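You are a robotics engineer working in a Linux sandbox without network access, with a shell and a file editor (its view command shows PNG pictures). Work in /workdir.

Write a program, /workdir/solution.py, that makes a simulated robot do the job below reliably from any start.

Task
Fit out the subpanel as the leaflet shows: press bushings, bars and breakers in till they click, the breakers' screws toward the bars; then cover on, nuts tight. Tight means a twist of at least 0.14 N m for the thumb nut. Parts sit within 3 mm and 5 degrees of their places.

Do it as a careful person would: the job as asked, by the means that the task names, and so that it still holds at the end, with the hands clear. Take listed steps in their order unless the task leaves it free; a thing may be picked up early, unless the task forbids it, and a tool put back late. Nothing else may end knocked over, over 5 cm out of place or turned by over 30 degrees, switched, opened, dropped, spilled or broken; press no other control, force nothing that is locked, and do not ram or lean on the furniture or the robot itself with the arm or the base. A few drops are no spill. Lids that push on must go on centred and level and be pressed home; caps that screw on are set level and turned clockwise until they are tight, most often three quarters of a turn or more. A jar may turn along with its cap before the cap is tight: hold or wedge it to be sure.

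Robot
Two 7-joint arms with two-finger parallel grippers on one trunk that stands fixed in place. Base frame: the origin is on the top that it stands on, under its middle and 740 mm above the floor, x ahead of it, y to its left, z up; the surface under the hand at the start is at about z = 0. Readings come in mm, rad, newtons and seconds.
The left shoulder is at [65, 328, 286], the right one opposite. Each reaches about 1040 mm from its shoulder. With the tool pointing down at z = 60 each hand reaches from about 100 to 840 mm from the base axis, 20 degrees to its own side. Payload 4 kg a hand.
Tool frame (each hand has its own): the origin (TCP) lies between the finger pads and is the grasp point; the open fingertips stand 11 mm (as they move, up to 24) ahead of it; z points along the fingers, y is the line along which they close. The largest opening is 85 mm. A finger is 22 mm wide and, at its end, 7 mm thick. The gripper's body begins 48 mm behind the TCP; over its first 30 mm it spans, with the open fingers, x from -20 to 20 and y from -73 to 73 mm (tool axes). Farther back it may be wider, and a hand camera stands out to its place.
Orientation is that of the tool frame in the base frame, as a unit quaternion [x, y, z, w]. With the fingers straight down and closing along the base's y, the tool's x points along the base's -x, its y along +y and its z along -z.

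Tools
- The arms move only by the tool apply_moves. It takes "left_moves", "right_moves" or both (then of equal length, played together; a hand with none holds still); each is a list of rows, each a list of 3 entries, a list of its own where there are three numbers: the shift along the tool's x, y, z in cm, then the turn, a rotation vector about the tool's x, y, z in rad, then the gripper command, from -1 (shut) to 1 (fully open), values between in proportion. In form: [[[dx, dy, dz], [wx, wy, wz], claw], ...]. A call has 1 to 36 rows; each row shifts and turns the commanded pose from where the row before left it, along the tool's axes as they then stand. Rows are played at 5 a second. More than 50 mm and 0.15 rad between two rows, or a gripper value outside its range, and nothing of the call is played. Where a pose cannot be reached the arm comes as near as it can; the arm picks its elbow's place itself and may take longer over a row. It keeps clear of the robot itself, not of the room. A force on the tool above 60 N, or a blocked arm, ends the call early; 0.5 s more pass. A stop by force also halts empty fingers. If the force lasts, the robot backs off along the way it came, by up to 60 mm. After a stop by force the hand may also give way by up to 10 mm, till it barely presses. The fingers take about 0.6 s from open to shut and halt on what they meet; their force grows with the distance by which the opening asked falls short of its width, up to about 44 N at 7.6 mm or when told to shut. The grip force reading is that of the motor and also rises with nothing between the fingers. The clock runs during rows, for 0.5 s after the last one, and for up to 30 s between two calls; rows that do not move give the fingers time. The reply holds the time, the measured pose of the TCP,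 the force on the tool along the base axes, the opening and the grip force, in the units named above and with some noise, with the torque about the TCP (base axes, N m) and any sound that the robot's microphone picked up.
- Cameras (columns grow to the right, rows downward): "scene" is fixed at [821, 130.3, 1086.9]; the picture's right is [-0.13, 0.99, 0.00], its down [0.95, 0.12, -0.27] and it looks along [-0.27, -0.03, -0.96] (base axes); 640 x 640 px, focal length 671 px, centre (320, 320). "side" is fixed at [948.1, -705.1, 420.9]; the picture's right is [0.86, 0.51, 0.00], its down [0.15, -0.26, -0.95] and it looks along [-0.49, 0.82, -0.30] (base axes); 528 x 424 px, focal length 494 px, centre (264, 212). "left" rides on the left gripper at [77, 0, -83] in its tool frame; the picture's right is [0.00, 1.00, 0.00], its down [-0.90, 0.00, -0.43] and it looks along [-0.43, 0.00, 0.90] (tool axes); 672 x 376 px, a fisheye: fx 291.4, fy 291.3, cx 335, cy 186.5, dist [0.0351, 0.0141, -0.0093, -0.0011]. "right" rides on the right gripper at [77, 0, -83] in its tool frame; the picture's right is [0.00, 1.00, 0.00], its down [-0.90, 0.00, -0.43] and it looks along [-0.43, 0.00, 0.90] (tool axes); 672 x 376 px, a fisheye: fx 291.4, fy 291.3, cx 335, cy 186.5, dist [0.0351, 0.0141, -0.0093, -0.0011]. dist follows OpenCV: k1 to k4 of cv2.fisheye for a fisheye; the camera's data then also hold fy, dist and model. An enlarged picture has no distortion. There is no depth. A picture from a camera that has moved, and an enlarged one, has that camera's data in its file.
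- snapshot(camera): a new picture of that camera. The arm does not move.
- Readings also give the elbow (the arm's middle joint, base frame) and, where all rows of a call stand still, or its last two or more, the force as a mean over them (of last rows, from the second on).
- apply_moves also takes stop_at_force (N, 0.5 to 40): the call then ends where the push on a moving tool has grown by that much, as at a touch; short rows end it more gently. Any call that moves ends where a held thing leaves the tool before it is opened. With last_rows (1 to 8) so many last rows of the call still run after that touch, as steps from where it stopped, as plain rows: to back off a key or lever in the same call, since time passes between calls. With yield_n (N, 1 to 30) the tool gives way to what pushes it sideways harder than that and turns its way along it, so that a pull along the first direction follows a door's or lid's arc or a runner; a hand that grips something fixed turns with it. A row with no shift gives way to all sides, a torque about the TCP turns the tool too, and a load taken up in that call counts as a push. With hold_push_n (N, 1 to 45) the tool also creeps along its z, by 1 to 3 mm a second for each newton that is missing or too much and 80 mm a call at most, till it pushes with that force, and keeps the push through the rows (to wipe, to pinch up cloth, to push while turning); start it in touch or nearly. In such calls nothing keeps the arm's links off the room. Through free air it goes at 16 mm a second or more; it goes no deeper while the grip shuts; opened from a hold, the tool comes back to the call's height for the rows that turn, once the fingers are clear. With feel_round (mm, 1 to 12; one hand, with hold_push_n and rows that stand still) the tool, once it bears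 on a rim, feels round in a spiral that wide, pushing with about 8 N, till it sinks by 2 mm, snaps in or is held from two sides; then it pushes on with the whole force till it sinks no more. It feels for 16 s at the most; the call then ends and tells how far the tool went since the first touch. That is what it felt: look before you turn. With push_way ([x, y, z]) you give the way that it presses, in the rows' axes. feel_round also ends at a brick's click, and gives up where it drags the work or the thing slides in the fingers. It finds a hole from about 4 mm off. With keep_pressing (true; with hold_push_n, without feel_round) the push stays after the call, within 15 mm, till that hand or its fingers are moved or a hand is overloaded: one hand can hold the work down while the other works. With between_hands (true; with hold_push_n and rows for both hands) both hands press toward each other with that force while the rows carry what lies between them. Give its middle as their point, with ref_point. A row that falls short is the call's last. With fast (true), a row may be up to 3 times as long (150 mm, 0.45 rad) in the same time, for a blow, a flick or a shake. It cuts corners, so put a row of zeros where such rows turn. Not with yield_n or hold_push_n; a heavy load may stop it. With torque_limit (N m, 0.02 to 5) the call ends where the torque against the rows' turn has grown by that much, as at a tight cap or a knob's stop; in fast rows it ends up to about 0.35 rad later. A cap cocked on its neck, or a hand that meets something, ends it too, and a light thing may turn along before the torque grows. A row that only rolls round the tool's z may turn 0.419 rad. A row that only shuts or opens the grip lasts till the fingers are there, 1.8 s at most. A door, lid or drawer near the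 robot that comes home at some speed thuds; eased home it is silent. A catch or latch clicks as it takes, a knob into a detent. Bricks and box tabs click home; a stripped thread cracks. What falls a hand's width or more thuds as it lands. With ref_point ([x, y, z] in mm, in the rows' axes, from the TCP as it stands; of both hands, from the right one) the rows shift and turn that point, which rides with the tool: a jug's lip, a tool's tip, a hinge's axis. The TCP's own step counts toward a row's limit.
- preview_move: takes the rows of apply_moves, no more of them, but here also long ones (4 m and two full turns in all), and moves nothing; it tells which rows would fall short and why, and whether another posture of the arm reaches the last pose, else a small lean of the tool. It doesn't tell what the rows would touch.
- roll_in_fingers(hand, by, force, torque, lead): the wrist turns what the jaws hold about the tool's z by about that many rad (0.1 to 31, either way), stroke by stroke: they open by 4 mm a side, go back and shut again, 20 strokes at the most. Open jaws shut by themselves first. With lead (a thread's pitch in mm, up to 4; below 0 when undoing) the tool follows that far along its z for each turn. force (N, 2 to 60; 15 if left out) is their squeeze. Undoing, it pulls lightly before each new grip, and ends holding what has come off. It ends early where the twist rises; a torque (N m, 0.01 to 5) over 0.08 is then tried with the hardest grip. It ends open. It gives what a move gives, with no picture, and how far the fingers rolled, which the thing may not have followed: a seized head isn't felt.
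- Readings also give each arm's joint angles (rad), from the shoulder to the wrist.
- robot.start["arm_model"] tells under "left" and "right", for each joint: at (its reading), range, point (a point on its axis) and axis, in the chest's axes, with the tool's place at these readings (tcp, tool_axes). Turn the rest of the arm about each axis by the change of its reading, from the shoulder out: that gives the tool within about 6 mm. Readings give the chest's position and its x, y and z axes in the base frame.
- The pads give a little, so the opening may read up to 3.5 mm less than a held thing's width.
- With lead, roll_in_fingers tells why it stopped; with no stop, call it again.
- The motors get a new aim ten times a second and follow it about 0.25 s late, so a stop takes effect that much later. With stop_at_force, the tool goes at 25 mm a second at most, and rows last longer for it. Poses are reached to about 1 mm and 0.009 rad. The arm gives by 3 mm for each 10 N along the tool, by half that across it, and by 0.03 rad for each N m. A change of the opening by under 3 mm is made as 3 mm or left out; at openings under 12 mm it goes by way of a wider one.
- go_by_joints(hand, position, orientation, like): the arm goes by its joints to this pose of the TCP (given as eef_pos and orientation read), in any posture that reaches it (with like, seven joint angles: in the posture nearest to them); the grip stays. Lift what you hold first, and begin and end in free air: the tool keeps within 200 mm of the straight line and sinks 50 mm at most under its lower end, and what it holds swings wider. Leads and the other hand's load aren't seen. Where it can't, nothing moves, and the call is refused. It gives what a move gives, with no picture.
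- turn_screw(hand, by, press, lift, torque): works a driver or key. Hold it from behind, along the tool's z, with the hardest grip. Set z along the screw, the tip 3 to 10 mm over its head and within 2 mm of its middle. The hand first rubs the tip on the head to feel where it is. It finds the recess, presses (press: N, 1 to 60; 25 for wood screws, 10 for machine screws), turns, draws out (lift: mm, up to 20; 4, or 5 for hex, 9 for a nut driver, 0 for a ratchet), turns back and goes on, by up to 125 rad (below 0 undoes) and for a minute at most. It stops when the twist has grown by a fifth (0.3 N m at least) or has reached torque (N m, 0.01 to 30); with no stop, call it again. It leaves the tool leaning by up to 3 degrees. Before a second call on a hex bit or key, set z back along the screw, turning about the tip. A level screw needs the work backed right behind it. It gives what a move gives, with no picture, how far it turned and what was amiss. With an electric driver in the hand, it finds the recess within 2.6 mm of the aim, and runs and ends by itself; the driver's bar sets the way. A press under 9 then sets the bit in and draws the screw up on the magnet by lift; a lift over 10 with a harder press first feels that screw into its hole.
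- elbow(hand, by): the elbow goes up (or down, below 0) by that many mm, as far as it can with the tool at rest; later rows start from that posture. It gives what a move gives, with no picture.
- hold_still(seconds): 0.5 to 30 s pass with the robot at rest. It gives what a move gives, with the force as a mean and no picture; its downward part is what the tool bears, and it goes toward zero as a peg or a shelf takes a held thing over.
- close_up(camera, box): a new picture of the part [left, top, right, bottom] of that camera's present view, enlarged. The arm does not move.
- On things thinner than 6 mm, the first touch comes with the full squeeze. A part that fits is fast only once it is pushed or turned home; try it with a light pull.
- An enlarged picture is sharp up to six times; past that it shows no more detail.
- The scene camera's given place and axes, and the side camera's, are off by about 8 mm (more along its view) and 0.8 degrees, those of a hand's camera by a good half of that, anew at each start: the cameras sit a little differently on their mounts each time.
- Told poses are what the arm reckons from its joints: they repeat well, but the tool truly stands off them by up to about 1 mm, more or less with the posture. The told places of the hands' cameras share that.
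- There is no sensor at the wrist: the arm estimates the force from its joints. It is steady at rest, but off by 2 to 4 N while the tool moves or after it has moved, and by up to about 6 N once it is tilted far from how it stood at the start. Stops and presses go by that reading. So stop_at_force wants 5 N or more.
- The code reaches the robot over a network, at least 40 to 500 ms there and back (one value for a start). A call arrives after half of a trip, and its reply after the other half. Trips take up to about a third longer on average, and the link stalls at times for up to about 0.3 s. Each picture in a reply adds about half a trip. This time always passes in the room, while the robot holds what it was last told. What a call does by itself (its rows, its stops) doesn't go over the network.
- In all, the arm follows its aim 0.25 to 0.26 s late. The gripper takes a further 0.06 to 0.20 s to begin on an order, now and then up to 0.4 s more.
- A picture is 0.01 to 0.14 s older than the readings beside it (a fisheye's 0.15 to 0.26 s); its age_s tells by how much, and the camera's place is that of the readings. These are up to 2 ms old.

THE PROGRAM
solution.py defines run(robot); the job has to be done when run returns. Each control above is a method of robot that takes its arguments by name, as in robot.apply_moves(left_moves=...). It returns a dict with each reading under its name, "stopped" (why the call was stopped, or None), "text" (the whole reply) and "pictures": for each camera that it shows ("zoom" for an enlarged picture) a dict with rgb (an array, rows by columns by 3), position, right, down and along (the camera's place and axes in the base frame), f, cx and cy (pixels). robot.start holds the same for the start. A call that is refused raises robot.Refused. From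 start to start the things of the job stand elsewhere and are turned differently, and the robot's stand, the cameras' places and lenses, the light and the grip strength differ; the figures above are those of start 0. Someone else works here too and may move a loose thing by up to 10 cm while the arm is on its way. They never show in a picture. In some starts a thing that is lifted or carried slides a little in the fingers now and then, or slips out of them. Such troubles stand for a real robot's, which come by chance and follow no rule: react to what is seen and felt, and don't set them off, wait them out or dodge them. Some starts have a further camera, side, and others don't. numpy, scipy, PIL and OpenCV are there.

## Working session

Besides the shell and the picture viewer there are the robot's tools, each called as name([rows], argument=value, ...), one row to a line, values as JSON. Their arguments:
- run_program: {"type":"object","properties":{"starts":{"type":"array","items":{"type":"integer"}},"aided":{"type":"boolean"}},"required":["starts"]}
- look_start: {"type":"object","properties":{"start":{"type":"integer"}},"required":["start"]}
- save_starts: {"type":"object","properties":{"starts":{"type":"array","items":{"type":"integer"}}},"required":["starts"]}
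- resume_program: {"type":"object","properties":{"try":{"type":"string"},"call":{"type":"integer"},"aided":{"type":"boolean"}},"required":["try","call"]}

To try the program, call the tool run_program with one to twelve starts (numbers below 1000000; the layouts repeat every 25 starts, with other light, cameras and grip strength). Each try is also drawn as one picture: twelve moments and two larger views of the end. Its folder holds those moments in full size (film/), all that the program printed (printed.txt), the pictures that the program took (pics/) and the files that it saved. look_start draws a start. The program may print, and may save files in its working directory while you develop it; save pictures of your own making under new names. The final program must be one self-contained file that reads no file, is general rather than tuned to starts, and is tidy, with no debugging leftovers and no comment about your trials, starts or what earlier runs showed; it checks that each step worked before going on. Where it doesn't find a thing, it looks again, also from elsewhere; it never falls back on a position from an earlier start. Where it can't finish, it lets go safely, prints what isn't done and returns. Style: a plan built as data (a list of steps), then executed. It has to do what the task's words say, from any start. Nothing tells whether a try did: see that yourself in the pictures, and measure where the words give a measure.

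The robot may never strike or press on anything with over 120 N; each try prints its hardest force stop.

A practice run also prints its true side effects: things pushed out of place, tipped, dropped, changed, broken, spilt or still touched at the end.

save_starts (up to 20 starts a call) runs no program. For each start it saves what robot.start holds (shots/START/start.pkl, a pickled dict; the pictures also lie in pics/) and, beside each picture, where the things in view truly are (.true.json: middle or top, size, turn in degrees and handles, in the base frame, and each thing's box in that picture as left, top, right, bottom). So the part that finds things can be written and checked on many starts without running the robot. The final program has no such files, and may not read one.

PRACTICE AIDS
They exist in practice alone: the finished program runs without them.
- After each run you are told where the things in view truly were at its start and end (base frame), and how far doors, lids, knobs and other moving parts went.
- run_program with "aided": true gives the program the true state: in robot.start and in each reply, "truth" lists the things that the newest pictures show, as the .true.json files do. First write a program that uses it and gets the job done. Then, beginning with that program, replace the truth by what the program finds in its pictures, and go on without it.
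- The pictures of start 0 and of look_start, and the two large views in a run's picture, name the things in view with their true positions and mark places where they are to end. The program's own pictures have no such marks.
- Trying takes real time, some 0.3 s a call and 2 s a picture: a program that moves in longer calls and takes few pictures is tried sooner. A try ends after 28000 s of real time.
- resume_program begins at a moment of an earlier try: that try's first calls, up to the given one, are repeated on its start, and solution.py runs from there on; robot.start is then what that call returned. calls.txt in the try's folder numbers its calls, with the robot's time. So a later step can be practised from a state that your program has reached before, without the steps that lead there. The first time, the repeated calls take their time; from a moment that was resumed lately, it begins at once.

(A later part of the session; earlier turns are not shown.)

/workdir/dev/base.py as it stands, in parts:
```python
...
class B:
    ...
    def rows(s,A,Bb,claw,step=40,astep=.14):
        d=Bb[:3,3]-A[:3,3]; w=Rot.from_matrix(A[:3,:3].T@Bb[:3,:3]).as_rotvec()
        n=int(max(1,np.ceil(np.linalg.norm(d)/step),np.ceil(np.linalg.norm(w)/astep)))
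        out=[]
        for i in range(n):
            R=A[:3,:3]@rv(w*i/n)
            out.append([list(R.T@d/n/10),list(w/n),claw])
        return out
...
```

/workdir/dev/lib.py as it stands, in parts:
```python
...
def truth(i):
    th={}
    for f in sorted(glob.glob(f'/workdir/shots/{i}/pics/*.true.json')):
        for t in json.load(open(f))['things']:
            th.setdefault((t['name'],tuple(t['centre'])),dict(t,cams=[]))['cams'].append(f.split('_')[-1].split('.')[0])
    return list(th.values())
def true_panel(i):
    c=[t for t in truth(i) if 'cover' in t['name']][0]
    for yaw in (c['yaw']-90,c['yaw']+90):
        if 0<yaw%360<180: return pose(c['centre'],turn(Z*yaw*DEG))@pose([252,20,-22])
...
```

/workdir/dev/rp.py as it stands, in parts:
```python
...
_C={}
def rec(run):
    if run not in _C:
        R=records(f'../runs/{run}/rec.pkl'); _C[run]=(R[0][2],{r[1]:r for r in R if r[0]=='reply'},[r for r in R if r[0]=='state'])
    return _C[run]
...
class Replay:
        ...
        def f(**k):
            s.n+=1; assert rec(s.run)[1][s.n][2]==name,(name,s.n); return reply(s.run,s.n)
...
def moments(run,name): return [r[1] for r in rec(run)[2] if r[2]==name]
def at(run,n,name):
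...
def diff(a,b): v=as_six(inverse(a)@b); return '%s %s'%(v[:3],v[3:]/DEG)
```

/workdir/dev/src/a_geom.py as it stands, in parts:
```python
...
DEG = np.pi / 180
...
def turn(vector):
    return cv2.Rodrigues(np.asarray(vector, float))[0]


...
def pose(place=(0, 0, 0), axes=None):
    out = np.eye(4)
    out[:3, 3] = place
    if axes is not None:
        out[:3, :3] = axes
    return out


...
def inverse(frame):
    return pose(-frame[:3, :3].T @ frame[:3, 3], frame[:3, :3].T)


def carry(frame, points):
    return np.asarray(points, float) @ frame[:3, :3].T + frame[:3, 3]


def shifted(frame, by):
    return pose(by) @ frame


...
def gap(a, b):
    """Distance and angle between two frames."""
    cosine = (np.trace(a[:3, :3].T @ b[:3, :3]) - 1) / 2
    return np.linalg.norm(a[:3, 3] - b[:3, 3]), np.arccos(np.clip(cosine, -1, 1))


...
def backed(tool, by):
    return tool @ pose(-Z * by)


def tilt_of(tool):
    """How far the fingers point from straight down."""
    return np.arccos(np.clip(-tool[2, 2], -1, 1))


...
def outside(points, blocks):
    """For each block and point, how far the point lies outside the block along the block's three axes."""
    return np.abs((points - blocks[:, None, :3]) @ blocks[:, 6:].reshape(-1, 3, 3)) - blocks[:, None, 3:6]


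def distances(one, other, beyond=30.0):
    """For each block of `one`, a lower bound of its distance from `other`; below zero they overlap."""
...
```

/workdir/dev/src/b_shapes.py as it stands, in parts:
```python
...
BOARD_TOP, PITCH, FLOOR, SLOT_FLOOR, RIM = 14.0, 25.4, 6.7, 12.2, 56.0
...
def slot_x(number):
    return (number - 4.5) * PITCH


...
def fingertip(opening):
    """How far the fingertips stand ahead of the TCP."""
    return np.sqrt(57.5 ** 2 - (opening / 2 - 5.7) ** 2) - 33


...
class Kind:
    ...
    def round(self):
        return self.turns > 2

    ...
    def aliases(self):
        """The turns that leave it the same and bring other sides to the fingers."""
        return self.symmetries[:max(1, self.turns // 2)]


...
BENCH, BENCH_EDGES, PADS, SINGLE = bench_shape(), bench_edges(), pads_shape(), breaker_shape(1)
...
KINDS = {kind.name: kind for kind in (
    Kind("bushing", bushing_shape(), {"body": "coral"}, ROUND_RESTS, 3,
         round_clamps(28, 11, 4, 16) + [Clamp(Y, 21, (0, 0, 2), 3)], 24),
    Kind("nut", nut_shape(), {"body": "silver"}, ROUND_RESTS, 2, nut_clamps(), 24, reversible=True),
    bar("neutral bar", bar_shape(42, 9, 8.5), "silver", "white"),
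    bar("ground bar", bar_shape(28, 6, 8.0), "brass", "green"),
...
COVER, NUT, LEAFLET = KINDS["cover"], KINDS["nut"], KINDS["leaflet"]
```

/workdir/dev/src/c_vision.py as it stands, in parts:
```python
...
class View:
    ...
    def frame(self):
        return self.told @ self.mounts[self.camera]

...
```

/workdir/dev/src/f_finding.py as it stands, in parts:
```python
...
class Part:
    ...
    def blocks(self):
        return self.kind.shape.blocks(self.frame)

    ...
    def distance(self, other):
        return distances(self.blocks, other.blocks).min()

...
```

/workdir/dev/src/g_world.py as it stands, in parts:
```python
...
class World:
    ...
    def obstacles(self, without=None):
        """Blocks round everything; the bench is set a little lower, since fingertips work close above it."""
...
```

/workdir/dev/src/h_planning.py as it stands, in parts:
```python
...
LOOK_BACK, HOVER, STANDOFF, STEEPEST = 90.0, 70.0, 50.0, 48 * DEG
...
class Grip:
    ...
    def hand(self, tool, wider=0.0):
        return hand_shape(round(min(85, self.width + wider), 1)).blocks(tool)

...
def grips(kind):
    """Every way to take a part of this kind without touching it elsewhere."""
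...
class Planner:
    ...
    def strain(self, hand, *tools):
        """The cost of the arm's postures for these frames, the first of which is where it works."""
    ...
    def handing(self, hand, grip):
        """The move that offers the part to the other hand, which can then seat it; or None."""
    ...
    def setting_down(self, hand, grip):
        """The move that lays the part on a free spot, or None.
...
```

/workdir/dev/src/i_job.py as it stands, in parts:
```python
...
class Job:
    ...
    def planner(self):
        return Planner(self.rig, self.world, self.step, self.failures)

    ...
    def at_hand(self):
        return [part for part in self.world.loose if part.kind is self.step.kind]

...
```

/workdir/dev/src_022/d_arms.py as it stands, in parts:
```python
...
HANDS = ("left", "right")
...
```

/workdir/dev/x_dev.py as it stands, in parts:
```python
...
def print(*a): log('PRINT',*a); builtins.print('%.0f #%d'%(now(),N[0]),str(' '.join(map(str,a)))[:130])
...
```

```bash
cd /workdir/dev; cat > t51.py <<'E'
from rp import *
for run in ('023_start22','023_start23','023_start24','023_start16','023_start3','023_start14','023_start15'):
    ms=moments(run,'next_pick'); 
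    for n in ms:
        j=at(run,n,'next_pick')
        if j.step.name=='ground bar': break
    W=j.world; p=j.at_hand()[0]; f=inverse(W.bench)@p.frame
    T=[t for r in rec(run)[1].values() for t in r[3].get('truth',[]) if 'ground' in t['name']][0]
    print(run,n,'bench-frame middle',carry(inverse(W.bench),p.middle),'axes x',f[:3,0].round(2),'z',f[:3,2].round(2),'truth',carry(inverse(W.bench),T['centre']))
    print('   near:',[(q.kind.name,round(q.distance(p))) for q in W.loose if q is not p and q.distance(p)<29],'board',distances(p.blocks,BENCH.blocks(W.bench)[1:]).min().round(1),'reach',[np.linalg.norm((p.middle-a.shoulder)[:2]).round() for a in j.rig.arms.values()])
E
OMP_NUM_THREADS=1 python t51.py; cat lib.py | head -80
```

```text
023_start22 225 bench-frame middle [ 321.4 -235.8   -7.1] axes x [ 1.  -0.2 -0. ] z [-0.2 -1.  -0.1] truth [ 319.9 -238.3   -7. ]
   near: [] board -0.9 reach [np.float64(790.0), np.float64(849.0)]
023_start23 204 bench-frame middle [ 381.6 -115.2   -7.1] axes x [-0.2  1.  -0. ] z [ 1.   0.2 -0.1] truth [ 383.7 -111.    -7. ]
   near: [('20 A breaker', 22)] board 5.7 reach [np.float64(719.0), np.float64(880.0)]
023_start24 177 bench-frame middle [ 291.4 -232.2   -7. ] axes x [1. 0. 0.] z [ 0.  -1.  -0.1] truth [ 291.6 -230.2   -7. ]
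   near: [] board 1.3 reach [np.float64(615.0), np.float64(834.0)]
023_start16 197 bench-frame middle [ 399.9 -133.5   -7.1] axes x [ 0.1 -1.  -0. ] z [-1.  -0.1 -0.1] truth [ 400.5 -133.2   -7. ]
   near: [] board 25.6 reach [np.float64(743.0), np.float64(902.0)]
023_start3 206 bench-frame middle [ 284.9 -233.7   -7.1] axes x [-1.   0.1 -0. ] z [ 0.1  1.  -0.1] truth [ 286.6 -231.    -7. ]
   near: [] board 1.6 reach [np.float64(612.0), np.float64(902.0)]
023_start14 189 bench-frame middle [ 402.6 -114.2   -7.1] axes x [-0.9 -0.4 -0. ] z [-0.4  0.9 -0.1] truth [ 402.  -113.7   -7. ]
   near: [('20 A breaker', 14)] board 14.8 reach [np.float64(538.0), np.float64(1009.0)]
023_start15 202 bench-frame middle [  37.7 -249.8   -3.7] axes x [-0.8  0.6 -0. ] z [0. 0. 1.] truth [  36.9 -248.3   -3. ]
   near: [] board 8.5 reach [np.float64(730.0), np.float64(589.0)]
import glob,pickle,json,sys,time,os
from PIL import Image
for _f in sorted(glob.glob('/workdir/dev/src/*.py')): exec(compile(open(_f).read(),_f,'exec'))
np.set_printoptions(precision=2,suppress=True,linewidth=170)
def start(i): return pickle.load(open(f'/workdir/shots/{i}/start.pkl','rb'))
def truth(i):
    th={}
    for f in sorted(glob.glob(f'/workdir/shots/{i}/pics/*.true.json')):
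        for t in json.load(open(f))['things']:
            th.setdefault((t['name'],tuple(t['centre'])),dict(t,cams=[]))['cams'].append(f.split('_')[-1].split('.')[0])
    return list(th.values())
def true_panel(i):
    c=[t for t in truth(i) if 'cover' in t['name']][0]
    for yaw in (c['yaw']-90,c['yaw']+90):
        if 0<yaw%360<180: return pose(c['centre'],turn(Z*yaw*DEG))@pose([252,20,-22])
def draw(v,items,up=1,gam=.7,others=()):
    im=(255*(cv2.resize(v.rgb,None,fx=up,fy=up,interpolation=cv2.INTER_CUBIC)/255.)**gam).astype(np.uint8)
    for it in items:
        shape,frame=it[:2]
        i=visible_edges(v,shape,frame,others); uv=v.project(carry(frame,shape.points[i]))[0]
        for u in (uv+.5)*up-.5: cv2.circle(im,tuple(np.round(u*16).astype(int)),12,(255,0,255),-1,cv2.LINE_AA,4)
        if len(it)>2 and len(uv): cv2.putText(im,it[2],(int(uv[:,0].min()*up),int(uv[:,1].min()*up-3)),0,.45,(0,0,0),3); cv2.putText(im,it[2],(int(uv[:,0].min()*up),int(uv[:,1].min()*up-3)),0,.45,(255,255,0),1)
    return im
def grid(ims,n,out='a.png',scale=1):
    H=max(i.shape[0] for i in ims); W=max(i.shape[1] for i in ims)
    o=np.zeros(((len(ims)+n-1)//n*H,n*W,3),np.uint8)
    for k,i in enumerate(ims): o[k//n*H:k//n*H+i.shape[0],k%n*W:k%n*W+i.shape[1]]=i
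    if scale!=1: o=cv2.resize(o,None,fx=scale,fy=scale,interpolation=cv2.INTER_AREA)
    Image.fromarray(o).save(out)
def records(f):
    out=[]
    with open(f,'rb') as h:
        while True:
            try: d=pickle.load(h)
            except EOFError: break
            out+=d if isinstance(d,list) else [d]
    return out
def view_of(d,mounts):
    p=dict(d['pic'])
    if 'jpg' in p: p['rgb']=cv2.imdecode(p['jpg'],1)
    return View(d['cam'],p,mounts,[(hand_shape(round(w),h!=d['cam']),d[h],2.) for h,w in zip(HANDS,d['w'])])
```

```bash
cd /workdir/dev/src; cat d_arms.py
```

```text
# ---------------------------------------------------------------- the arms

HANDS = ("left", "right")
OTHER = {"left": "right", "right": "left"}
SIDE = {"left": 1, "right": -1}
ROW_MM, ROW_RAD, HIGH, LINK_RADIUS, STIFFNESS = 45.0, 0.14, 350.0, 48.0, 2.7


class Arm:
    """The joints of one arm: where they put the tool, and how they follow it."""

    def __init__(self, start, hand):
        model = start["arm_model"][hand]
        chest = pose(start["chest position"], np.array(start["chest axes"]).T)
        self.zero, self.range = np.array(model["at"]), np.array(model["range"])
        self.points, self.axes = carry(chest, model["point"]), unit(np.array(model["axis"])) @ chest[:3, :3].T
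        self.tool = chest @ pose(model["tcp"], turn(turn_of(np.array(model["tool_axes"]).T)))
        self.twists = np.zeros((7, 4, 4))
        for twist, point, axis in zip(self.twists, self.points, self.axes):
            twist[:3, :3] = np.cross(np.eye(3), axis)
            twist[:3, 3] = -twist[:3, :3] @ point
        self.squares = self.twists @ self.twists
        self.shoulder = np.r_[self.points[0, :2], self.points[1, 2]]

    def chain(self, angles):
        """The tool's frame, and a point and the direction of each joint's axis."""
        change = (angles - self.zero)[:, None, None]
        moves = np.eye(4) + np.sin(change) * self.twists + (1 - np.cos(change)) * self.squares
        for k in range(1, 7):
            moves[k] = moves[k - 1] @ moves[k]
        points = (moves[:, :3, :3] @ self.points[..., None])[..., 0] + moves[:, :3, 3]
        return moves[6] @ self.tool, points, (moves[:, :3, :3] @ self.axes[..., None])[..., 0]

    def follow(self, angles, goal, raise_elbow=False, rounds=4):
        """The joint angles after the tool has gone to the goal, or None if it does not get there."""
        angles = np.array(angles, float)
        for _ in range(rounds):
            tool, points, axes = self.chain(angles)
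            error = np.r_[(goal[:3, 3] - tool[:3, 3]) / 1000, cv2.Rodrigues(goal[:3, :3] @ tool[:3, :3].T)[0].ravel()]
            if np.abs(error).max() < 2e-3 and not (raise_elbow and abs(angles[2]) > 0.03):
                return angles
            arms = (tool[:3, 3] - points) / 1000
            linear = axes[:, [1, 2, 0]] * arms[:, [2, 0, 1]] - axes[:, [2, 0, 1]] * arms[:, [1, 2, 0]]
            rates = np.vstack([linear.T, axes.T] + [np.eye(7)[2]] * raise_elbow)
            error = np.r_[error, [-angles[2]] * raise_elbow]
            change = rates.T @ np.linalg.solve(rates @ rates.T + 1e-5 * np.eye(len(rates)), error)
            angles += change * min(1.0, 0.5 / (np.abs(change).max() + 1e-9))
        return None

    def slack(self, angles):
        """How far the joints are from their ends and the elbow from being straight."""
        return min((angles - self.range[:, 0]).min(), (self.range[:, 1] - angles).min(), angles[3] - 0.3)

    def posture(self, goal):
        """The joint angles that reach the goal with the elbow up, or None."""
        wrist = goal[:3, 3] - 309.5 * goal[:3, 2] - self.shoulder
        if not 235 < np.linalg.norm(wrist) < 730:
            return None
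        angles = np.array([0, 0.5, 0, 1.5, 0, 1.1, 0])
        tool = self.chain(angles)[0]
        angles[0] = self.axes[0, 2] * (heading(wrist) - heading(tool[:3, 3] - self.shoulder))
        tool, _, axes = self.chain(angles)
        angles[6] = swing_and_twist(tool, goal)[1] * np.sign(axes[6] @ tool[:3, 2])
        angles = self.follow(angles, goal, True, 14)
        return None if angles is None else (angles + np.pi) % (2 * np.pi) - np.pi

    def links(self, angles):
        """Points along the upper arm and the forearm."""
        shoulder, elbow, wrist = self.chain(angles)[1][1::2]
        shares = np.arange(1, 8)[:, None] / 7
        return np.r_[shoulder + shares * (elbow - shoulder), elbow + shares * (wrist - elbow)]

    def room(self, angles, obstacles):
        return np.sqrt((np.maximum(outside(self.links(angles), obstacles), 0) ** 2).sum(2).min()) - LINK_RADIUS


def swing_and_twist(start, goal):
    """The least turn that brings one z onto the other, and the roll about z that is then left."""
    swing = swing_between(start[:3, 2], goal[:3, 2])
    return swing, heading((turn(swing) @ start[:3, :3]).T @ goal[:3, 0])


def fingers_down(place, yaw):
    """The tool pointing down, with its x, the camera's side, toward `yaw`."""
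    return pose(place, turn(Z * (yaw + np.pi)) @ FINGERS_DOWN)


def line(start, goal, step=ROW_MM):
    distance, angle = gap(start, goal)
    count = int(max(distance / step, angle / ROW_RAD)) + 1
    rotation = turn_of(inverse(start) @ goal)
    return [pose(start[:3, 3] + share * (goal - start)[:3, 3], start[:3, :3] @ turn(share * rotation))
            for share in np.arange(1, count + 1) / count]


def arc(start, goal, centre, height, bulge, long_way):
    """Up to a height, round the centre and down again; halfway it bulges upward and inward."""
    ends = [raised(frame, max(height, frame[2, 3])) for frame in (start, goal)]
    swing, twist = swing_and_twist(*ends)
    twist -= long_way * 2 * np.pi * np.sign(twist)
    a, b = (np.r_[np.linalg.norm(p[:2] - centre[:2]), heading(p - centre), p[2]] for p in (ends[0][:3, 3], ends[1][:3, 3]))
    length = np.linalg.norm(np.abs(b - a) * [1, max(a[0], b[0]), 1] + 4 * bulge * np.array([0.5, 0, 1]))
    count = int(max(length / ROW_MM, np.hypot(np.linalg.norm(swing), twist) / ROW_RAD)) + 1
    frames = line(start, ends[0]) if ends[0][2, 3] > start[2, 3] else []
    for share in np.arange(1, count + 1) / count:
        radius, angle, z = a + share * (b - a) + 4 * share * (1 - share) * bulge * np.array([-0.5, 0, 1])
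        frames.append(pose((centre[0] + radius * np.cos(angle), centre[1] + radius * np.sin(angle), z),
                           turn(share * swing) @ start[:3, :3] @ turn(share * twist * Z)))
    return frames + (line(ends[1], goal) if ends[1][2, 3] > goal[2, 3] else [])


class Trouble(Exception):
    """A step did not go as it should; it may work when tried afresh."""
    weight = 1


class Rig:
    """The robot's calls, in frames and millimetres.  `aims` are the frames that the tools were last sent to."""

    def __init__(self, robot):
        self.robot, self.reading = robot, robot.start
        self.arms = {hand: Arm(robot.start, hand) for hand in HANDS}
        self.asked, self.clicks = {hand: 85.0 for hand in HANDS}, 0
        self.aims = {hand: self.tool(hand) for hand in HANDS}

    def call(self, name, **arguments):
        try:
            reply = getattr(self.robot, name)(**arguments)
        except self.robot.Refused as refusal:
            raise Trouble(f"{name} was refused: {refusal}") from None
        self.clicks += "snap" in reply["text"].partition("heard")[2]
        if "left_eef_pos" in reply:
            self.reading = reply
            if name != "elbow" and "hand" in arguments:
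                self.aims[arguments["hand"]] = self.tool(arguments["hand"])
        return reply

    def tool(self, hand):
        return pose(self.reading[f"{hand}_eef_pos"], Rotation.from_quat(self.reading[f"{hand}_orientation"]).as_matrix())

    def joints(self, hand):
        return np.array(self.reading[f"{hand}_joint angles"])

    def width(self, hand):
        return self.reading[f"{hand}_grip_width"]

    def force(self, hand):
        return np.array(self.reading[f"{hand}_contact_force"])

    def blocks(self, hand):
        links = [np.r_[point, [LINK_RADIUS] * 3, np.eye(3).ravel()] for point in self.arms[hand].links(self.joints(hand))]
        return np.r_[hand_shape(round(self.width(hand))).blocks(self.tool(hand)), links]

    def play(self, hand, frames, opening=None, **options):
        """Moves the tool through the frames; gives the last reply."""
        if opening is not None:
            self.asked[hand] = float(np.clip(opening, 0, 85))
        before, rows = self.aims[hand], []
        for frame in frames:
            step = inverse(before) @ frame
            rows.append([list(step[:3, 3] / 10), list(turn_of(step)), self.asked[hand] / 42.5 - 1])
            before = frame
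        for first in range(0, len(rows), 36):
            reply = self.call("apply_moves", **{f"{hand}_moves": rows[first:first + 36]}, **options)
            if reply["stopped"]:
                break
        self.aims[hand] = self.tool(hand) if reply["stopped"] else before
        return reply

    def go(self, hand, goal, opening=None, step=ROW_MM, **options):
        return self.play(hand, line(self.aims[hand], goal, step), opening, **options)

    def grip(self, hand, opening):
        return self.play(hand, [self.aims[hand]], opening)

    def push(self, hand, force, **options):
        """Presses straight down; the arm gives, so its aim then lies deeper than the tool."""
        aim = self.aims[hand]
        reply = self.play(hand, [aim] * 4, hold_push_n=force, push_way=list(-aim[2, :3]), **options)
        self.aims[hand] = shifted(self.tool(hand), -Z * max(0.0, self.force(hand)[2]) / STIFFNESS)
        return reply

    def by_joints(self, hand, goal, like):
        return self.call("go_by_joints", hand=hand, position=list(goal[:3, 3]), like=list(like),
                         orientation=list(Rotation.from_matrix(goal[:3, :3]).as_quat()))

    def route(self, hand, goal, body, obstacles):
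        """The cheapest free way to the goal, as stretches between which the elbow is raised."""
        arm, start = self.arms[hand], self.aims[hand]
        at_ends = distances(np.r_[body(start), body(goal)], obstacles).min() - 2
        ways = [arc(start, goal, arm.shoulder, *options) for options in product((0, 190, 260, 350), (0, 90), (False, True))]
        for margin, frames in product((25, 14, 7), sorted(ways, key=len)):
            angles, stretches = self.joints(hand), [[]]
            checked = (frame for before, after in zip([start] + frames, frames) for frame in line(before, after, margin))
            if any(distances(body(frame), obstacles).min() < min(margin, at_ends) for frame in checked):
                continue
            for before, frame in zip([start] + frames, frames):
                after = arm.follow(angles, frame)
                if (after is None or arm.slack(after) < 0.04 or abs(after[2] * np.sin(after[1])) > 0.5
                        or arm.room(after, obstacles) < 0):
                    angles = arm.follow(angles, before, True, 14)
                    after = None if angles is None else arm.follow(angles, frame)
                    stretches.append([])
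                if after is None or arm.slack(after) < 0.03 or arm.room(after, obstacles) < 0:
                    break
                angles = after
                stretches[-1].append(frame)
            else:
                return stretches
        return None

    def travel(self, hand, goal, body, obstacles, opening=None):
        """Takes a free way to the goal; failing that, the arm changes its posture high above the bench."""
        stretches = self.route(hand, goal, body, obstacles)
        if stretches is None:
            start, high = (raised(frame, HIGH + 30) for frame in (self.tool(hand), goal))
            like = self.arms[hand].posture(high)
            if like is None:
                raise Trouble(f"the {hand} hand has no free way")
            self.sure(self.go(hand, start))
            self.sure(self.by_joints(hand, high, like))
            stretches = self.route(hand, goal, body, obstacles)
            if stretches is None:
                raise Trouble(f"the {hand} hand has no free way down")
        for number, frames in enumerate(stretches):
            if number:
                self.call("elbow", hand=hand, by=300)
            if frames:
                self.sure(self.play(hand, frames, opening))
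        self.settle(hand, goal, 2.0)

    def settle(self, hand, goal, within=0.5):
        """Lets the tool come to rest at the goal, and corrects what it still stands off."""
        for attempt in range(4):
            distance, angle = gap(self.tool(hand), goal)
            if max(distance, 80 * angle) < within * (1 + attempt / 3):
                return
            if attempt:
                self.aims[hand] = self.tool(hand)
            self.sure(self.go(hand, goal))
        if gap(self.tool(hand), goal)[0] > within + 2:
            self.aims[hand] = self.tool(hand)
            raise Trouble(f"the {hand} hand does not reach its aim")

    @staticmethod
    def sure(reply):
        if reply["stopped"]:
            raise Trouble(reply["stopped"])
```

```bash
cd /workdir/dev; cat > t52.py <<'E'
from rp import *
from collections import Counter
for run,n in (('023_start22',225),('023_start23',230),('023_start24',177),('023_start3',206)):
    n=min(moments(run,'next_pick'),key=lambda m:abs(m-n)); j=at(run,n,'next_pick'); W=j.world; p=j.at_hand()[0]; P=j.planner(); around=W.obstacles(p); C=Counter(); rows=[]
    for same,g in product(range(len(p.kind.aliases)),grips(p.kind)):
        tool=p.frame@p.kind.aliases[same]@g.frame
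        if tilt_of(tool)>=STEEPEST: continue
        d=distances(g.hand(tool,9),around,5).min()
        if d<.7: C[g.width,'blocked']+=1; continue
        ok=[h for h in HANDS if P.strain(h,tool,backed(tool,LOOK_BACK),shifted(tool,Z*80)) is not None]
        if not ok: C[g.width,'reach']+=1; rows.append((g.width,round(tilt_of(tool)/DEG),round(d,1),'reach',[P.strain('left',t) is not None for t in (tool,backed(tool,LOOK_BACK),shifted(tool,Z*80))])); continue
        s=[(P.handing(h,g) is not None,P.setting_down(h,g) is not None) for h in ok]; rows.append((g.width,round(tilt_of(tool)/DEG),round(d,1),ok,s))
    print(run,n,dict(C)); print('   ',rows[:14])
E
OMP_NUM_THREADS=1 python t52.py
python - <<'E'
import sys; sys.path.insert(0,'/workdir/dev')
from lib import *
for i in range(25):
    try: P=true_panel(i); T=truth(i)
    except Exception as e: print(i,'-'); continue
    print(i,[(t['name'][:6],carry(inverse(P),t['centre']).round().astype(int).tolist()) for t in T if 'bar' in t['name'] or (t['centre'][2]<20 and 'tray' not in t['name'])])
E
```

```text
023_start22 225 {(np.float64(56.0), 'blocked'): 34, (np.float64(56.0), 'reach'): 2, (21, 'blocked'): 126}
    [(np.float64(56.0), 34, np.float64(0.9), 'reach', [False, False, False]), (np.float64(56.0), 34, np.float64(0.9), 'reach', [False, False, False])]
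023_start23 230 {(np.float64(56.0), 'blocked'): 26, (np.float64(56.0), 'reach'): 10, (21, 'blocked'): 124, (21, 'reach'): 2}
    [(np.float64(56.0), 19, np.float64(1.2), 'reach', [False, False, False]), (np.float64(56.0), 19, np.float64(2.0), 'reach', [False, False, False]), (np.float64(56.0), 19, np.float64(1.2), 'reach', [False, False, False]), (np.float64(56.0), 19, np.float64(2.0), 'reach', [False, False, False]), (np.float64(56.0), 34, np.float64(1.0), 'reach', [False, False, False]), (np.float64(56.0), 34, np.float64(2.6), 'reach', [False, False, False]), (np.float64(56.0), 34, np.float64(5.0), 'reach', [False, False, False]), (np.float64(56.0), 34, np.float64(1.0), 'reach', [False, False, False]), (np.float64(56.0), 34, np.float64(2.6), 'reach', [False, False, False]), (np.float64(56.0), 34, np.float64(5.0), 'reach', [False, False, False]), (21, 4, np.float64(1.7), 'reach', [False, False, False]), (21, 4, np.float64(1.7), 'reach', [False, False, False])]
023_start24 177 {(np.float64(56.0), 'blocked'): 30, (np.float64(56.0), 'reach'): 6, (21, 'blocked'): 126}
    [(np.float64(56.0), 19, np.float64(0.9), 'reach', [False, False, False]), (np.float64(56.0), 19, np.float64(0.9), 'reach', [True, False, False]), (np.float64(56.0), 34, np.float64(1.1), 'reach', [False, False, False]), (np.float64(56.0), 34, np.float64(3.6), 'reach', [False, False, False]), (np.float64(56.0), 34, np.float64(1.1), 'reach', [False, False, False]), (np.float64(56.0), 34, np.float64(3.6), 'reach', [False, False, False])]
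023_start3 206 {(np.float64(56.0), 'blocked'): 8, (np.float64(56.0), 'reach'): 19, (21, 'blocked'): 126}
    [(np.float64(56.0), 41, np.float64(1.9), 'reach', [False, False, False]), (np.float64(56.0), 41, np.float64(3.8), 'reach', [False, False, False]), (np.float64(56.0), 41, np.float64(1.9), 'reach', [False, False, False]), (np.float64(56.0), 41, np.float64(3.8), 'reach', [False, False, False]), (np.float64(56.0), 26, np.float64(2.1), 'reach', [False, False, False]), (np.float64(56.0), 26, np.float64(4.4), 'reach', [False, False, False]), (np.float64(56.0), 26, np.float64(5.0), 'reach', [False, False, False]), (np.float64(56.0), 26, np.float64(2.1), 'reach', [False, False, False]), (np.float64(56.0), 26, np.float64(4.4), 'reach', [False, False, False]), (np.float64(56.0), 26, np.float64(5.0), 'reach', [False, False, False]), (np.float64(56.0), 11, np.float64(3.6), ['left'], [(True, True)]), (np.float64(56.0), 11, np.float64(4.1), ['left'], [(True, True)]), (np.float64(56.0), 11, np.float64(4.6), ['left'], [(True, True)]), (np.float64(56.0), 11, np.float64(3.6), 'reach', [False, False, False])]
0 [('neutra', [205, -175, 11]), ('ground', [322, -213, 7]), ('grey s', [417, -62, -2])]
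1 [('neutra', [205, -175, 11]), ('ground', [388, -158, -7])]
2 [('neutra', [218, -198, 7]), ('ground', [338, -164, 7])]
3 [('neutra', [31, -137, 7]), ('ground', [285, -234, -7]), ('black ', [403, 5, -2])]
4 [('neutra', [286, -195, 7]), ('ground', [371, -230, -7]), ('black ', [389, 8, 5])]
5 [('neutra', [302, -164, 7]), ('ground', [374, -230, -3]), ('black ', [402, -76, -2])]
6 [('neutra', [205, -175, 11]), ('ground', [77, -239, 0]), ('grey s', [393, 9, 2])]
7 [('neutra', [205, -175, 11]), ('ground', [204, -229, 3]), ('grey s', [404, 21, 4])]
8 [('neutra', [224, -174, 7]), ('ground', [348, -185, 7])]
9 [('neutra', [205, -175, 11]), ('ground', [201, -227, 4]), ('black ', [414, -82, -2])]
10 [('neutra', [205, -175, 11]), ('ground', [404, -130, -7])]
11 [('neutra', [205, -174, 11]), ('ground', [425, -134, -7]), ('grey s', [400, -31, -2])]
12 [('neutra', [237, -172, 7]), ('ground', [319, -125, 7])]
13 [('neutra', [187, -169, 7]), ('ground', [294, -226, 3])]
14 [('neutra', [292, -141, 7]), ('ground', [402, -114, -7])]
15 [('neutra', [251, -175, 7]), ('ground', [36, -249, -3]), ('grey s', [410, -9, -2])]
16 [('neutra', [224, -147, 7]), ('ground', [400, -133, -7]), ('black ', [406, -3, -2])]
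17 [('neutra', [279, -130, 7]), ('ground', [302, -212, 7])]
18 [('neutra', [201, -153, 7]), ('ground', [242, -215, 7]), ('grey s', [402, -18, 4])]
19 [('neutra', [283, -168, 7]), ('ground', [284, -226, 5]), ('black ', [392, -41, -2])]
20 [('neutra', [205, -175, 11]), ('ground', [311, -125, 7]), ('black ', [395, 21, 5])]
21 [('neutra', [170, -53, 7]), ('ground', [238, -229, 3]), ('grey s', [268, 147, 5])]
22 [('neutra', [232, -192, 7]), ('ground', [321, -236, -7]), ('black ', [388, 16, 2])]
23 [('neutra', [123, -195, 7]), ('ground', [382, -114, -7]), ('grey s', [417, -38, -2])]
24 [('neutra', [213, -197, 7]), ('ground', [291, -231, -7]), ('black ', [403, 9, 4]), ('grey s', [394, -100, -2])]
```

```bash
cd /workdir/dev; cat > t53.py <<'E'
from lib import *
PAD=np.array(list(product(np.arange(-10,11,2),[0],np.arange(-21,0,2))),float)
for k in KINDS.values():
    if not k.clamps: continue
    solid=k.shape.blocks(np.eye(4)); A={}
    for g in grips(k):
        a=min((outside(carry(g.frame,PAD+(0,s*(g.width/2-1.2),fingertip(g.width))),solid).max(2)<0).any(0).sum()*4 for s in (1,-1))
        A.setdefault((round(float(g.width)),g.seats),[]).append(a)
    print(k.name,{w:(len(a),*np.percentile(a,[0,10,50]).astype(int).tolist()) for w,a in A.items()})
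E
OMP_NUM_THREADS=1 python t53.py
```

```text
bushing {(28, True): (288, 88, 108, 154), (16, False): (144, 188, 188, 248), (21, False): (8, 44, 44, 52)}
nut {(20, True): (192, 84, 88, 132), (11, False): (96, 188, 200, 226), (20, False): (384, 68, 76, 128)}
neutral bar {(12, True): (432, 88, 160, 320), (21, False): (312, 64, 68, 144), (14, False): (400, 72, 104, 236), (12, False): (272, 80, 120, 246)}
ground bar {(12, True): (432, 88, 160, 316), (56, False): (144, 0, 36, 80), (21, False): (372, 64, 76, 168), (14, False): (432, 72, 108, 260), (12, False): (288, 80, 120, 260)}
60 A breaker {(44, True): (36, 176, 178, 196), (72, False): (120, 308, 361, 434), (58, False): (120, 240, 255, 318), (44, False): (240, 40, 64, 120), (50, False): (124, 396, 424, 468)}
30 A breaker {(44, True): (36, 152, 158, 186), (72, False): (208, 308, 392, 444), (58, False): (192, 240, 256, 352), (44, False): (312, 40, 64, 140), (24, False): (132, 396, 424, 468)}
20 A breaker {(44, True): (36, 152, 158, 186), (72, False): (208, 308, 392, 444), (58, False): (192, 240, 256, 352), (44, False): (312, 40, 64, 140), (24, False): (132, 396, 424, 468)}
15 A breaker {(44, True): (36, 152, 158, 186), (72, False): (208, 308, 392, 444), (58, False): (192, 240, 256, 352), (44, False): (312, 40, 64, 140), (24, False): (132, 396, 424, 468)}
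cover {(12, True): (36, 260, 260, 284)}
```

```bash
cd /workdir; for s in 16 17 2 3 15 12 9; do echo "--- $s"; awk '/^=== cover/{f=1} /^=== thumb/{f=0} f' runs/023_start$s/log.txt | grep -v '^  #' | grep -v 'lower cpu' | grep -E 'examine|measure|inspect|next_pick|in_place|let_go|PRINT' | cut -c1-190 | head -14; done
```

```text
--- 16
@560 next_pick cpu0 left w12 tilt0 cost3.2 cover [ 249. -182.   36.] up[ 0  0 10] yaw90 s0.82
@561 measure_panel cpu0 [0.7 1.  0.2] [-0.2  0.1  0.4]
@565 inspect cpu1 cover [ 251. -182.   36.] up[ 0  0 10] yaw90 s0.81 moved [-1.5 -0.9 -0.2] [-0.1 -0.2  0.2]
@574 examine cpu0 s0.84 cover [-3.   0.2 -0.8] [0.2 0.2 0.4]
@622 let_go cpu0 off [-2.5 -1.5 
@624 in_place cpu0 True [-1.8 -1.  -0.4] [-0.1 -0.3  0. ]
--- 17
@576 next_pick cpu0 left w12 tilt0 cost3.2 cover [ 249. -181.   36.] up[ 0  0 10] yaw90 s0.77
@577 measure_panel cpu0 [-0.3  0.4  0.4] [-0.3  0.1  0.4]
@583 inspect cpu1 cover [ 251. -181.   36.] up[ 0  0 10] yaw90 s0.81 moved [-1.1 -1.2 -0.3] [ 0.  -0.3  0.3]
@592 examine cpu1 s0.82 cover [-3.2 -0.5 -1.5] [0.1 0.2 0.1]
@634 let_go cpu0 off [-1.  -1.9 
@636 in_place cpu0 True [ 0.  -0.9  0.5] [-0.3 -0.1  0.1]
--- 2
@577 next_pick cpu0 left w12 tilt0 cost3.2 cover [ 284. -147.   37.] up[ 0  0 10] yaw90 s0.80
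@580 measure_panel cpu0 [-0.5 -0.9  0. ] [-0.2 -0.   0. ]
@582 inspect cpu0 cover [ 285. -147.   36.] up[ 0  0 10] yaw90 s0.82 moved [-0.6 -0.7 -0.8] [-0.  -0.3 -0.1]
@593 examine cpu1 s0.77 cover [ 4.4 -1.8  0.3] [ 0.4  0.6 -0.1]
@651 examine cpu1 s0.69 cover [-1.2 -1.1 -1.7] [-0.5 -0.1 -0.2]
PRINT cover: the cover does not go into its place
@715 let_go cpu0 off [-268.7 -169.1  -
@723 next_pick cpu0 right w12 tilt1 cost3.6 cover [ 378. -265.   34.] up[ 0  0 10] yaw105 s0.55
@725 measure_panel cpu0 [-1.3 -3.1  0.5] [-0.2  0.1  0.7]
@728 inspect cpu0 cover [ 372. -265.   36.] up[ 1  0 10] yaw106 s0.56 moved [5.3 2.9 2.4] [-1.8 -2.6  0.4]
@739 examine cpu0 s0.43 cover [-0.9 -0.1 -0.4] [ 0.2  5.4 -0.6]
@797 examine cpu0 s0.40 cover [ 5.9 -1.7 -3.5] [ 0.2 -0.1 -0.8]
@738 bring_home TROUBLE stopped in row 2 (right hand): the held thing left the tool; the commanded pose is now the measured one
PRINT cover: stopped in row 2 (right hand): the held thing left the tool; the commanded pose is now the measured one
--- 3
@522 next_pick cpu0 right w12 tilt0 cost2.9 cover [ 453. -201.   36.] up[ 0  0 10] yaw90 s0.79
@525 measure_panel cpu0 [-0.2  0.3 -0.1] [0.2 0.1 0.2]
@527 inspect cpu1 cover [ 455. -202.   36.] up[ 0  0 10] yaw90 s0.83 moved [-2.3  1.  -0.2] [-0.1 -0.1  0.2]
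@536 examine cpu1 s0.88 cover [ 0.1  0.1 -0.3] [-0.1  0.1 -0.4]
@594 examine cpu0 s0.69 cover [-6.3  0.4 -5.1] [0.2 0.8 0.3]
PRINT cover: the cover does not go into its place
@655 let_go cpu0 off [-290.6   10.9  -
@663 next_pick cpu0 right w12 tilt0 cost2.8 cover [ 418. -244.   36.] up[ 0  0 10] yaw-180 s0.82
@666 measure_panel cpu0 [1.  0.1 0.8] [0.2 0.1 0.3]
@668 inspect cpu1 cover [ 422. -244.   36.] up[ 0  0 10] yaw-180 s0.86 moved [-0.6  3.   0.1] [-0.2 -0.1  0.2]
@677 examine cpu0 s0.85 cover [-0.5  0.2 -0.2] [-0.1  0.  -0.2]
@683 let_go cpu0 off [ 0.4 -0.4 
@685 in_place cpu0 True [ 0.4  0.2 -0.5] [ 0.4 -0.1 -0.1]
--- 15
@507 next_pick cpu0 left w12 tilt0 cost3.2 cover [ 250. -182.   36.] up[ 0  0 10] yaw90 s0.77
@510 measure_panel cpu0 [ 0.  -1.2  1. ] [-0.2  0.1 -0.2]
@512 inspect cpu1 cover [ 250. -181.   36.] up[ 0  0 10] yaw90 s0.80 moved [ 0.8 -0.5 -0.1] [-0.1 -0.1 -0.3]
@523 examine cpu1 s0.70 cover [3.1 0.6 0.8] [-0.7  0.4 -0.5]
@544 let_go cpu0 off [ 1.2  1.  
@546 in_place cpu0 True [ 0.5  1.  -1.5] [-0.1  0.  -0.1]
--- 12
@592 next_pick cpu0 right w12 tilt0 cost3.0 cover [ 606. -175.   36.] up[ 0  0 10] yaw90 s0.83
@595 measure_panel cpu0 [-0.1  1.1  0.4] [-0.1  0.  -0.3]
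@597 inspect cpu1 cover [ 606. -175.   36.] up[ 0  0 10] yaw90 s0.82 moved [ 0.1 -0.5  0.2] [-0.1 -0.2 -0.1]
@609 examine cpu1 s0.88 cover [-1.2  0.3 -0.4] [-0.3 -0.  -0.1]
@615 let_go cpu0 off [-0.7 -1.1 
@617 in_place cpu0 True [-0.5 -0.4  0.5] [-0.3  0.1  0.1]
--- 9
@480 next_pick cpu0 right w12 tilt0 cost2.9 cover [ 455. -202.   36.] up[ 0  0 10] yaw90 s0.78
@482 measure_panel cpu1 [ 0.4  1.1 -0. ] [0.1 0.1 0.2]
@485 inspect cpu1 cover [ 454. -202.   36.] up[ 0  0 10] yaw90 s0.81 moved [ 1.1  0.1 -0.5] [-0.2 -0.   0.2]
@494 examine cpu1 s0.88 cover [-0.5 -0.3 -0.2] [ 0.1 -0.3  0.1]
@500 let_go cpu0 off [ 0.1 -0.9 
@502 in_place cpu0 True [-0.3 -0.4 -1.4] [-0.2 -0.   0.2]
```

```bash
cd /workdir/dev; cat > t54.py <<'E'
from rp import *
import rp
def tr(run,n,name,back=0):
    R=rec(run)[1]
    for k in (range(n,n+4) if not back else range(n,0,-1)):
        for t in R[k][3].get('truth',[]):
            if name in t['name']: return t
def tf(t,shape,like):
    fs=[pose(t['centre'],turn(Z*(t['yaw']+a)*DEG))@pose(-shape.middle) for a in (0,90,180,270)]
    return min(fs,key=lambda f:gap(f,like)[1])
if __name__=='__main__':
  for run in sys.argv[1:]:
    S=rec(run)[2]; print(run)
    for i,r in enumerate(S):
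        s=r[4]
        if s['step']!='cover' or r[2] not in('examine','inspect','measure_panel'): continue
        nx=S[i+1][4]; j=at(run,r[1],r[2])
        if r[2]=='measure_panel':
            t=tr(run,r[1]+1,'subpanel box'); b=tr(run,r[1]+1,'double')
            print('  panel',r[1],'err',carry(inverse(nx['panel']),b['centre'])-[slot_x(1.5),0,SLOT_FLOOR+32.65], t and carry(inverse(nx['panel']),t['centre'])[:2])
        elif r[2]=='inspect':
            f=[f for k,f,_ in nx['loose'] if k=='cover'][0]; t=tr(run,r[1]+1,'cover'); print('  inspect',r[1],'true in believed',diff(f,tf(t,COVER.shape,f)))
        else:
            h=r[3][0]; tool=j.rig.tool(h); t=tr(run,r[1]+1,'cover')
            f0=tool@inverse(s['held'][h][1]); f1=tool@inverse(nx['held'][h][1]); print('  examine',r[1],'before',diff(f0,tf(t,COVER.shape,f0))[:-10],'after',diff(f1,tf(t,COVER.shape,f1)), 'cam',carry(inverse(f1),j.cameras.frame(h)[:3,3]).round())
    rp._C.clear()
E
OMP_NUM_THREADS=1 python t54.py 023_start{16,17,2,3,15,12,9,13,14}; python - <<'E'
import sys; sys.path.insert(0,'/workdir/dev')
import os; os.chdir('/workdir/dev')
from rp import *
print([t for t in rec('023_start16')[1][575][3]['truth'] if 'cover' in t['name']])
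E
```

```text
023_start16
  panel 561 err [-0.2 -0.9 -0.2] [-0.  -1.3]
[{'name': 'subpanel cover', 'centre': [412.0, 12.0, 149.0], 'size': [250.0, 200.0, 20.0], 'yaw': 46.0, 'tilt': 1, 'foot_top_z': [137.0, 161.0]}]Traceback (most recent call last):
  File "/workdir/dev/t54.py", line 22, in <module>
    f=[f for k,f,_ in nx['loose'] if k=='cover'][0]; t=tr(run,r[1]+1,'cover'); print('  inspect',r[1],'true in believed',diff(f,tf(t,COVER.shape,f)))
      ~~~~~~~~~~~~~~~~~~~~~~~~~~~~~~~~~~~~~~~~~~^^^
IndexError: list index out of range
```

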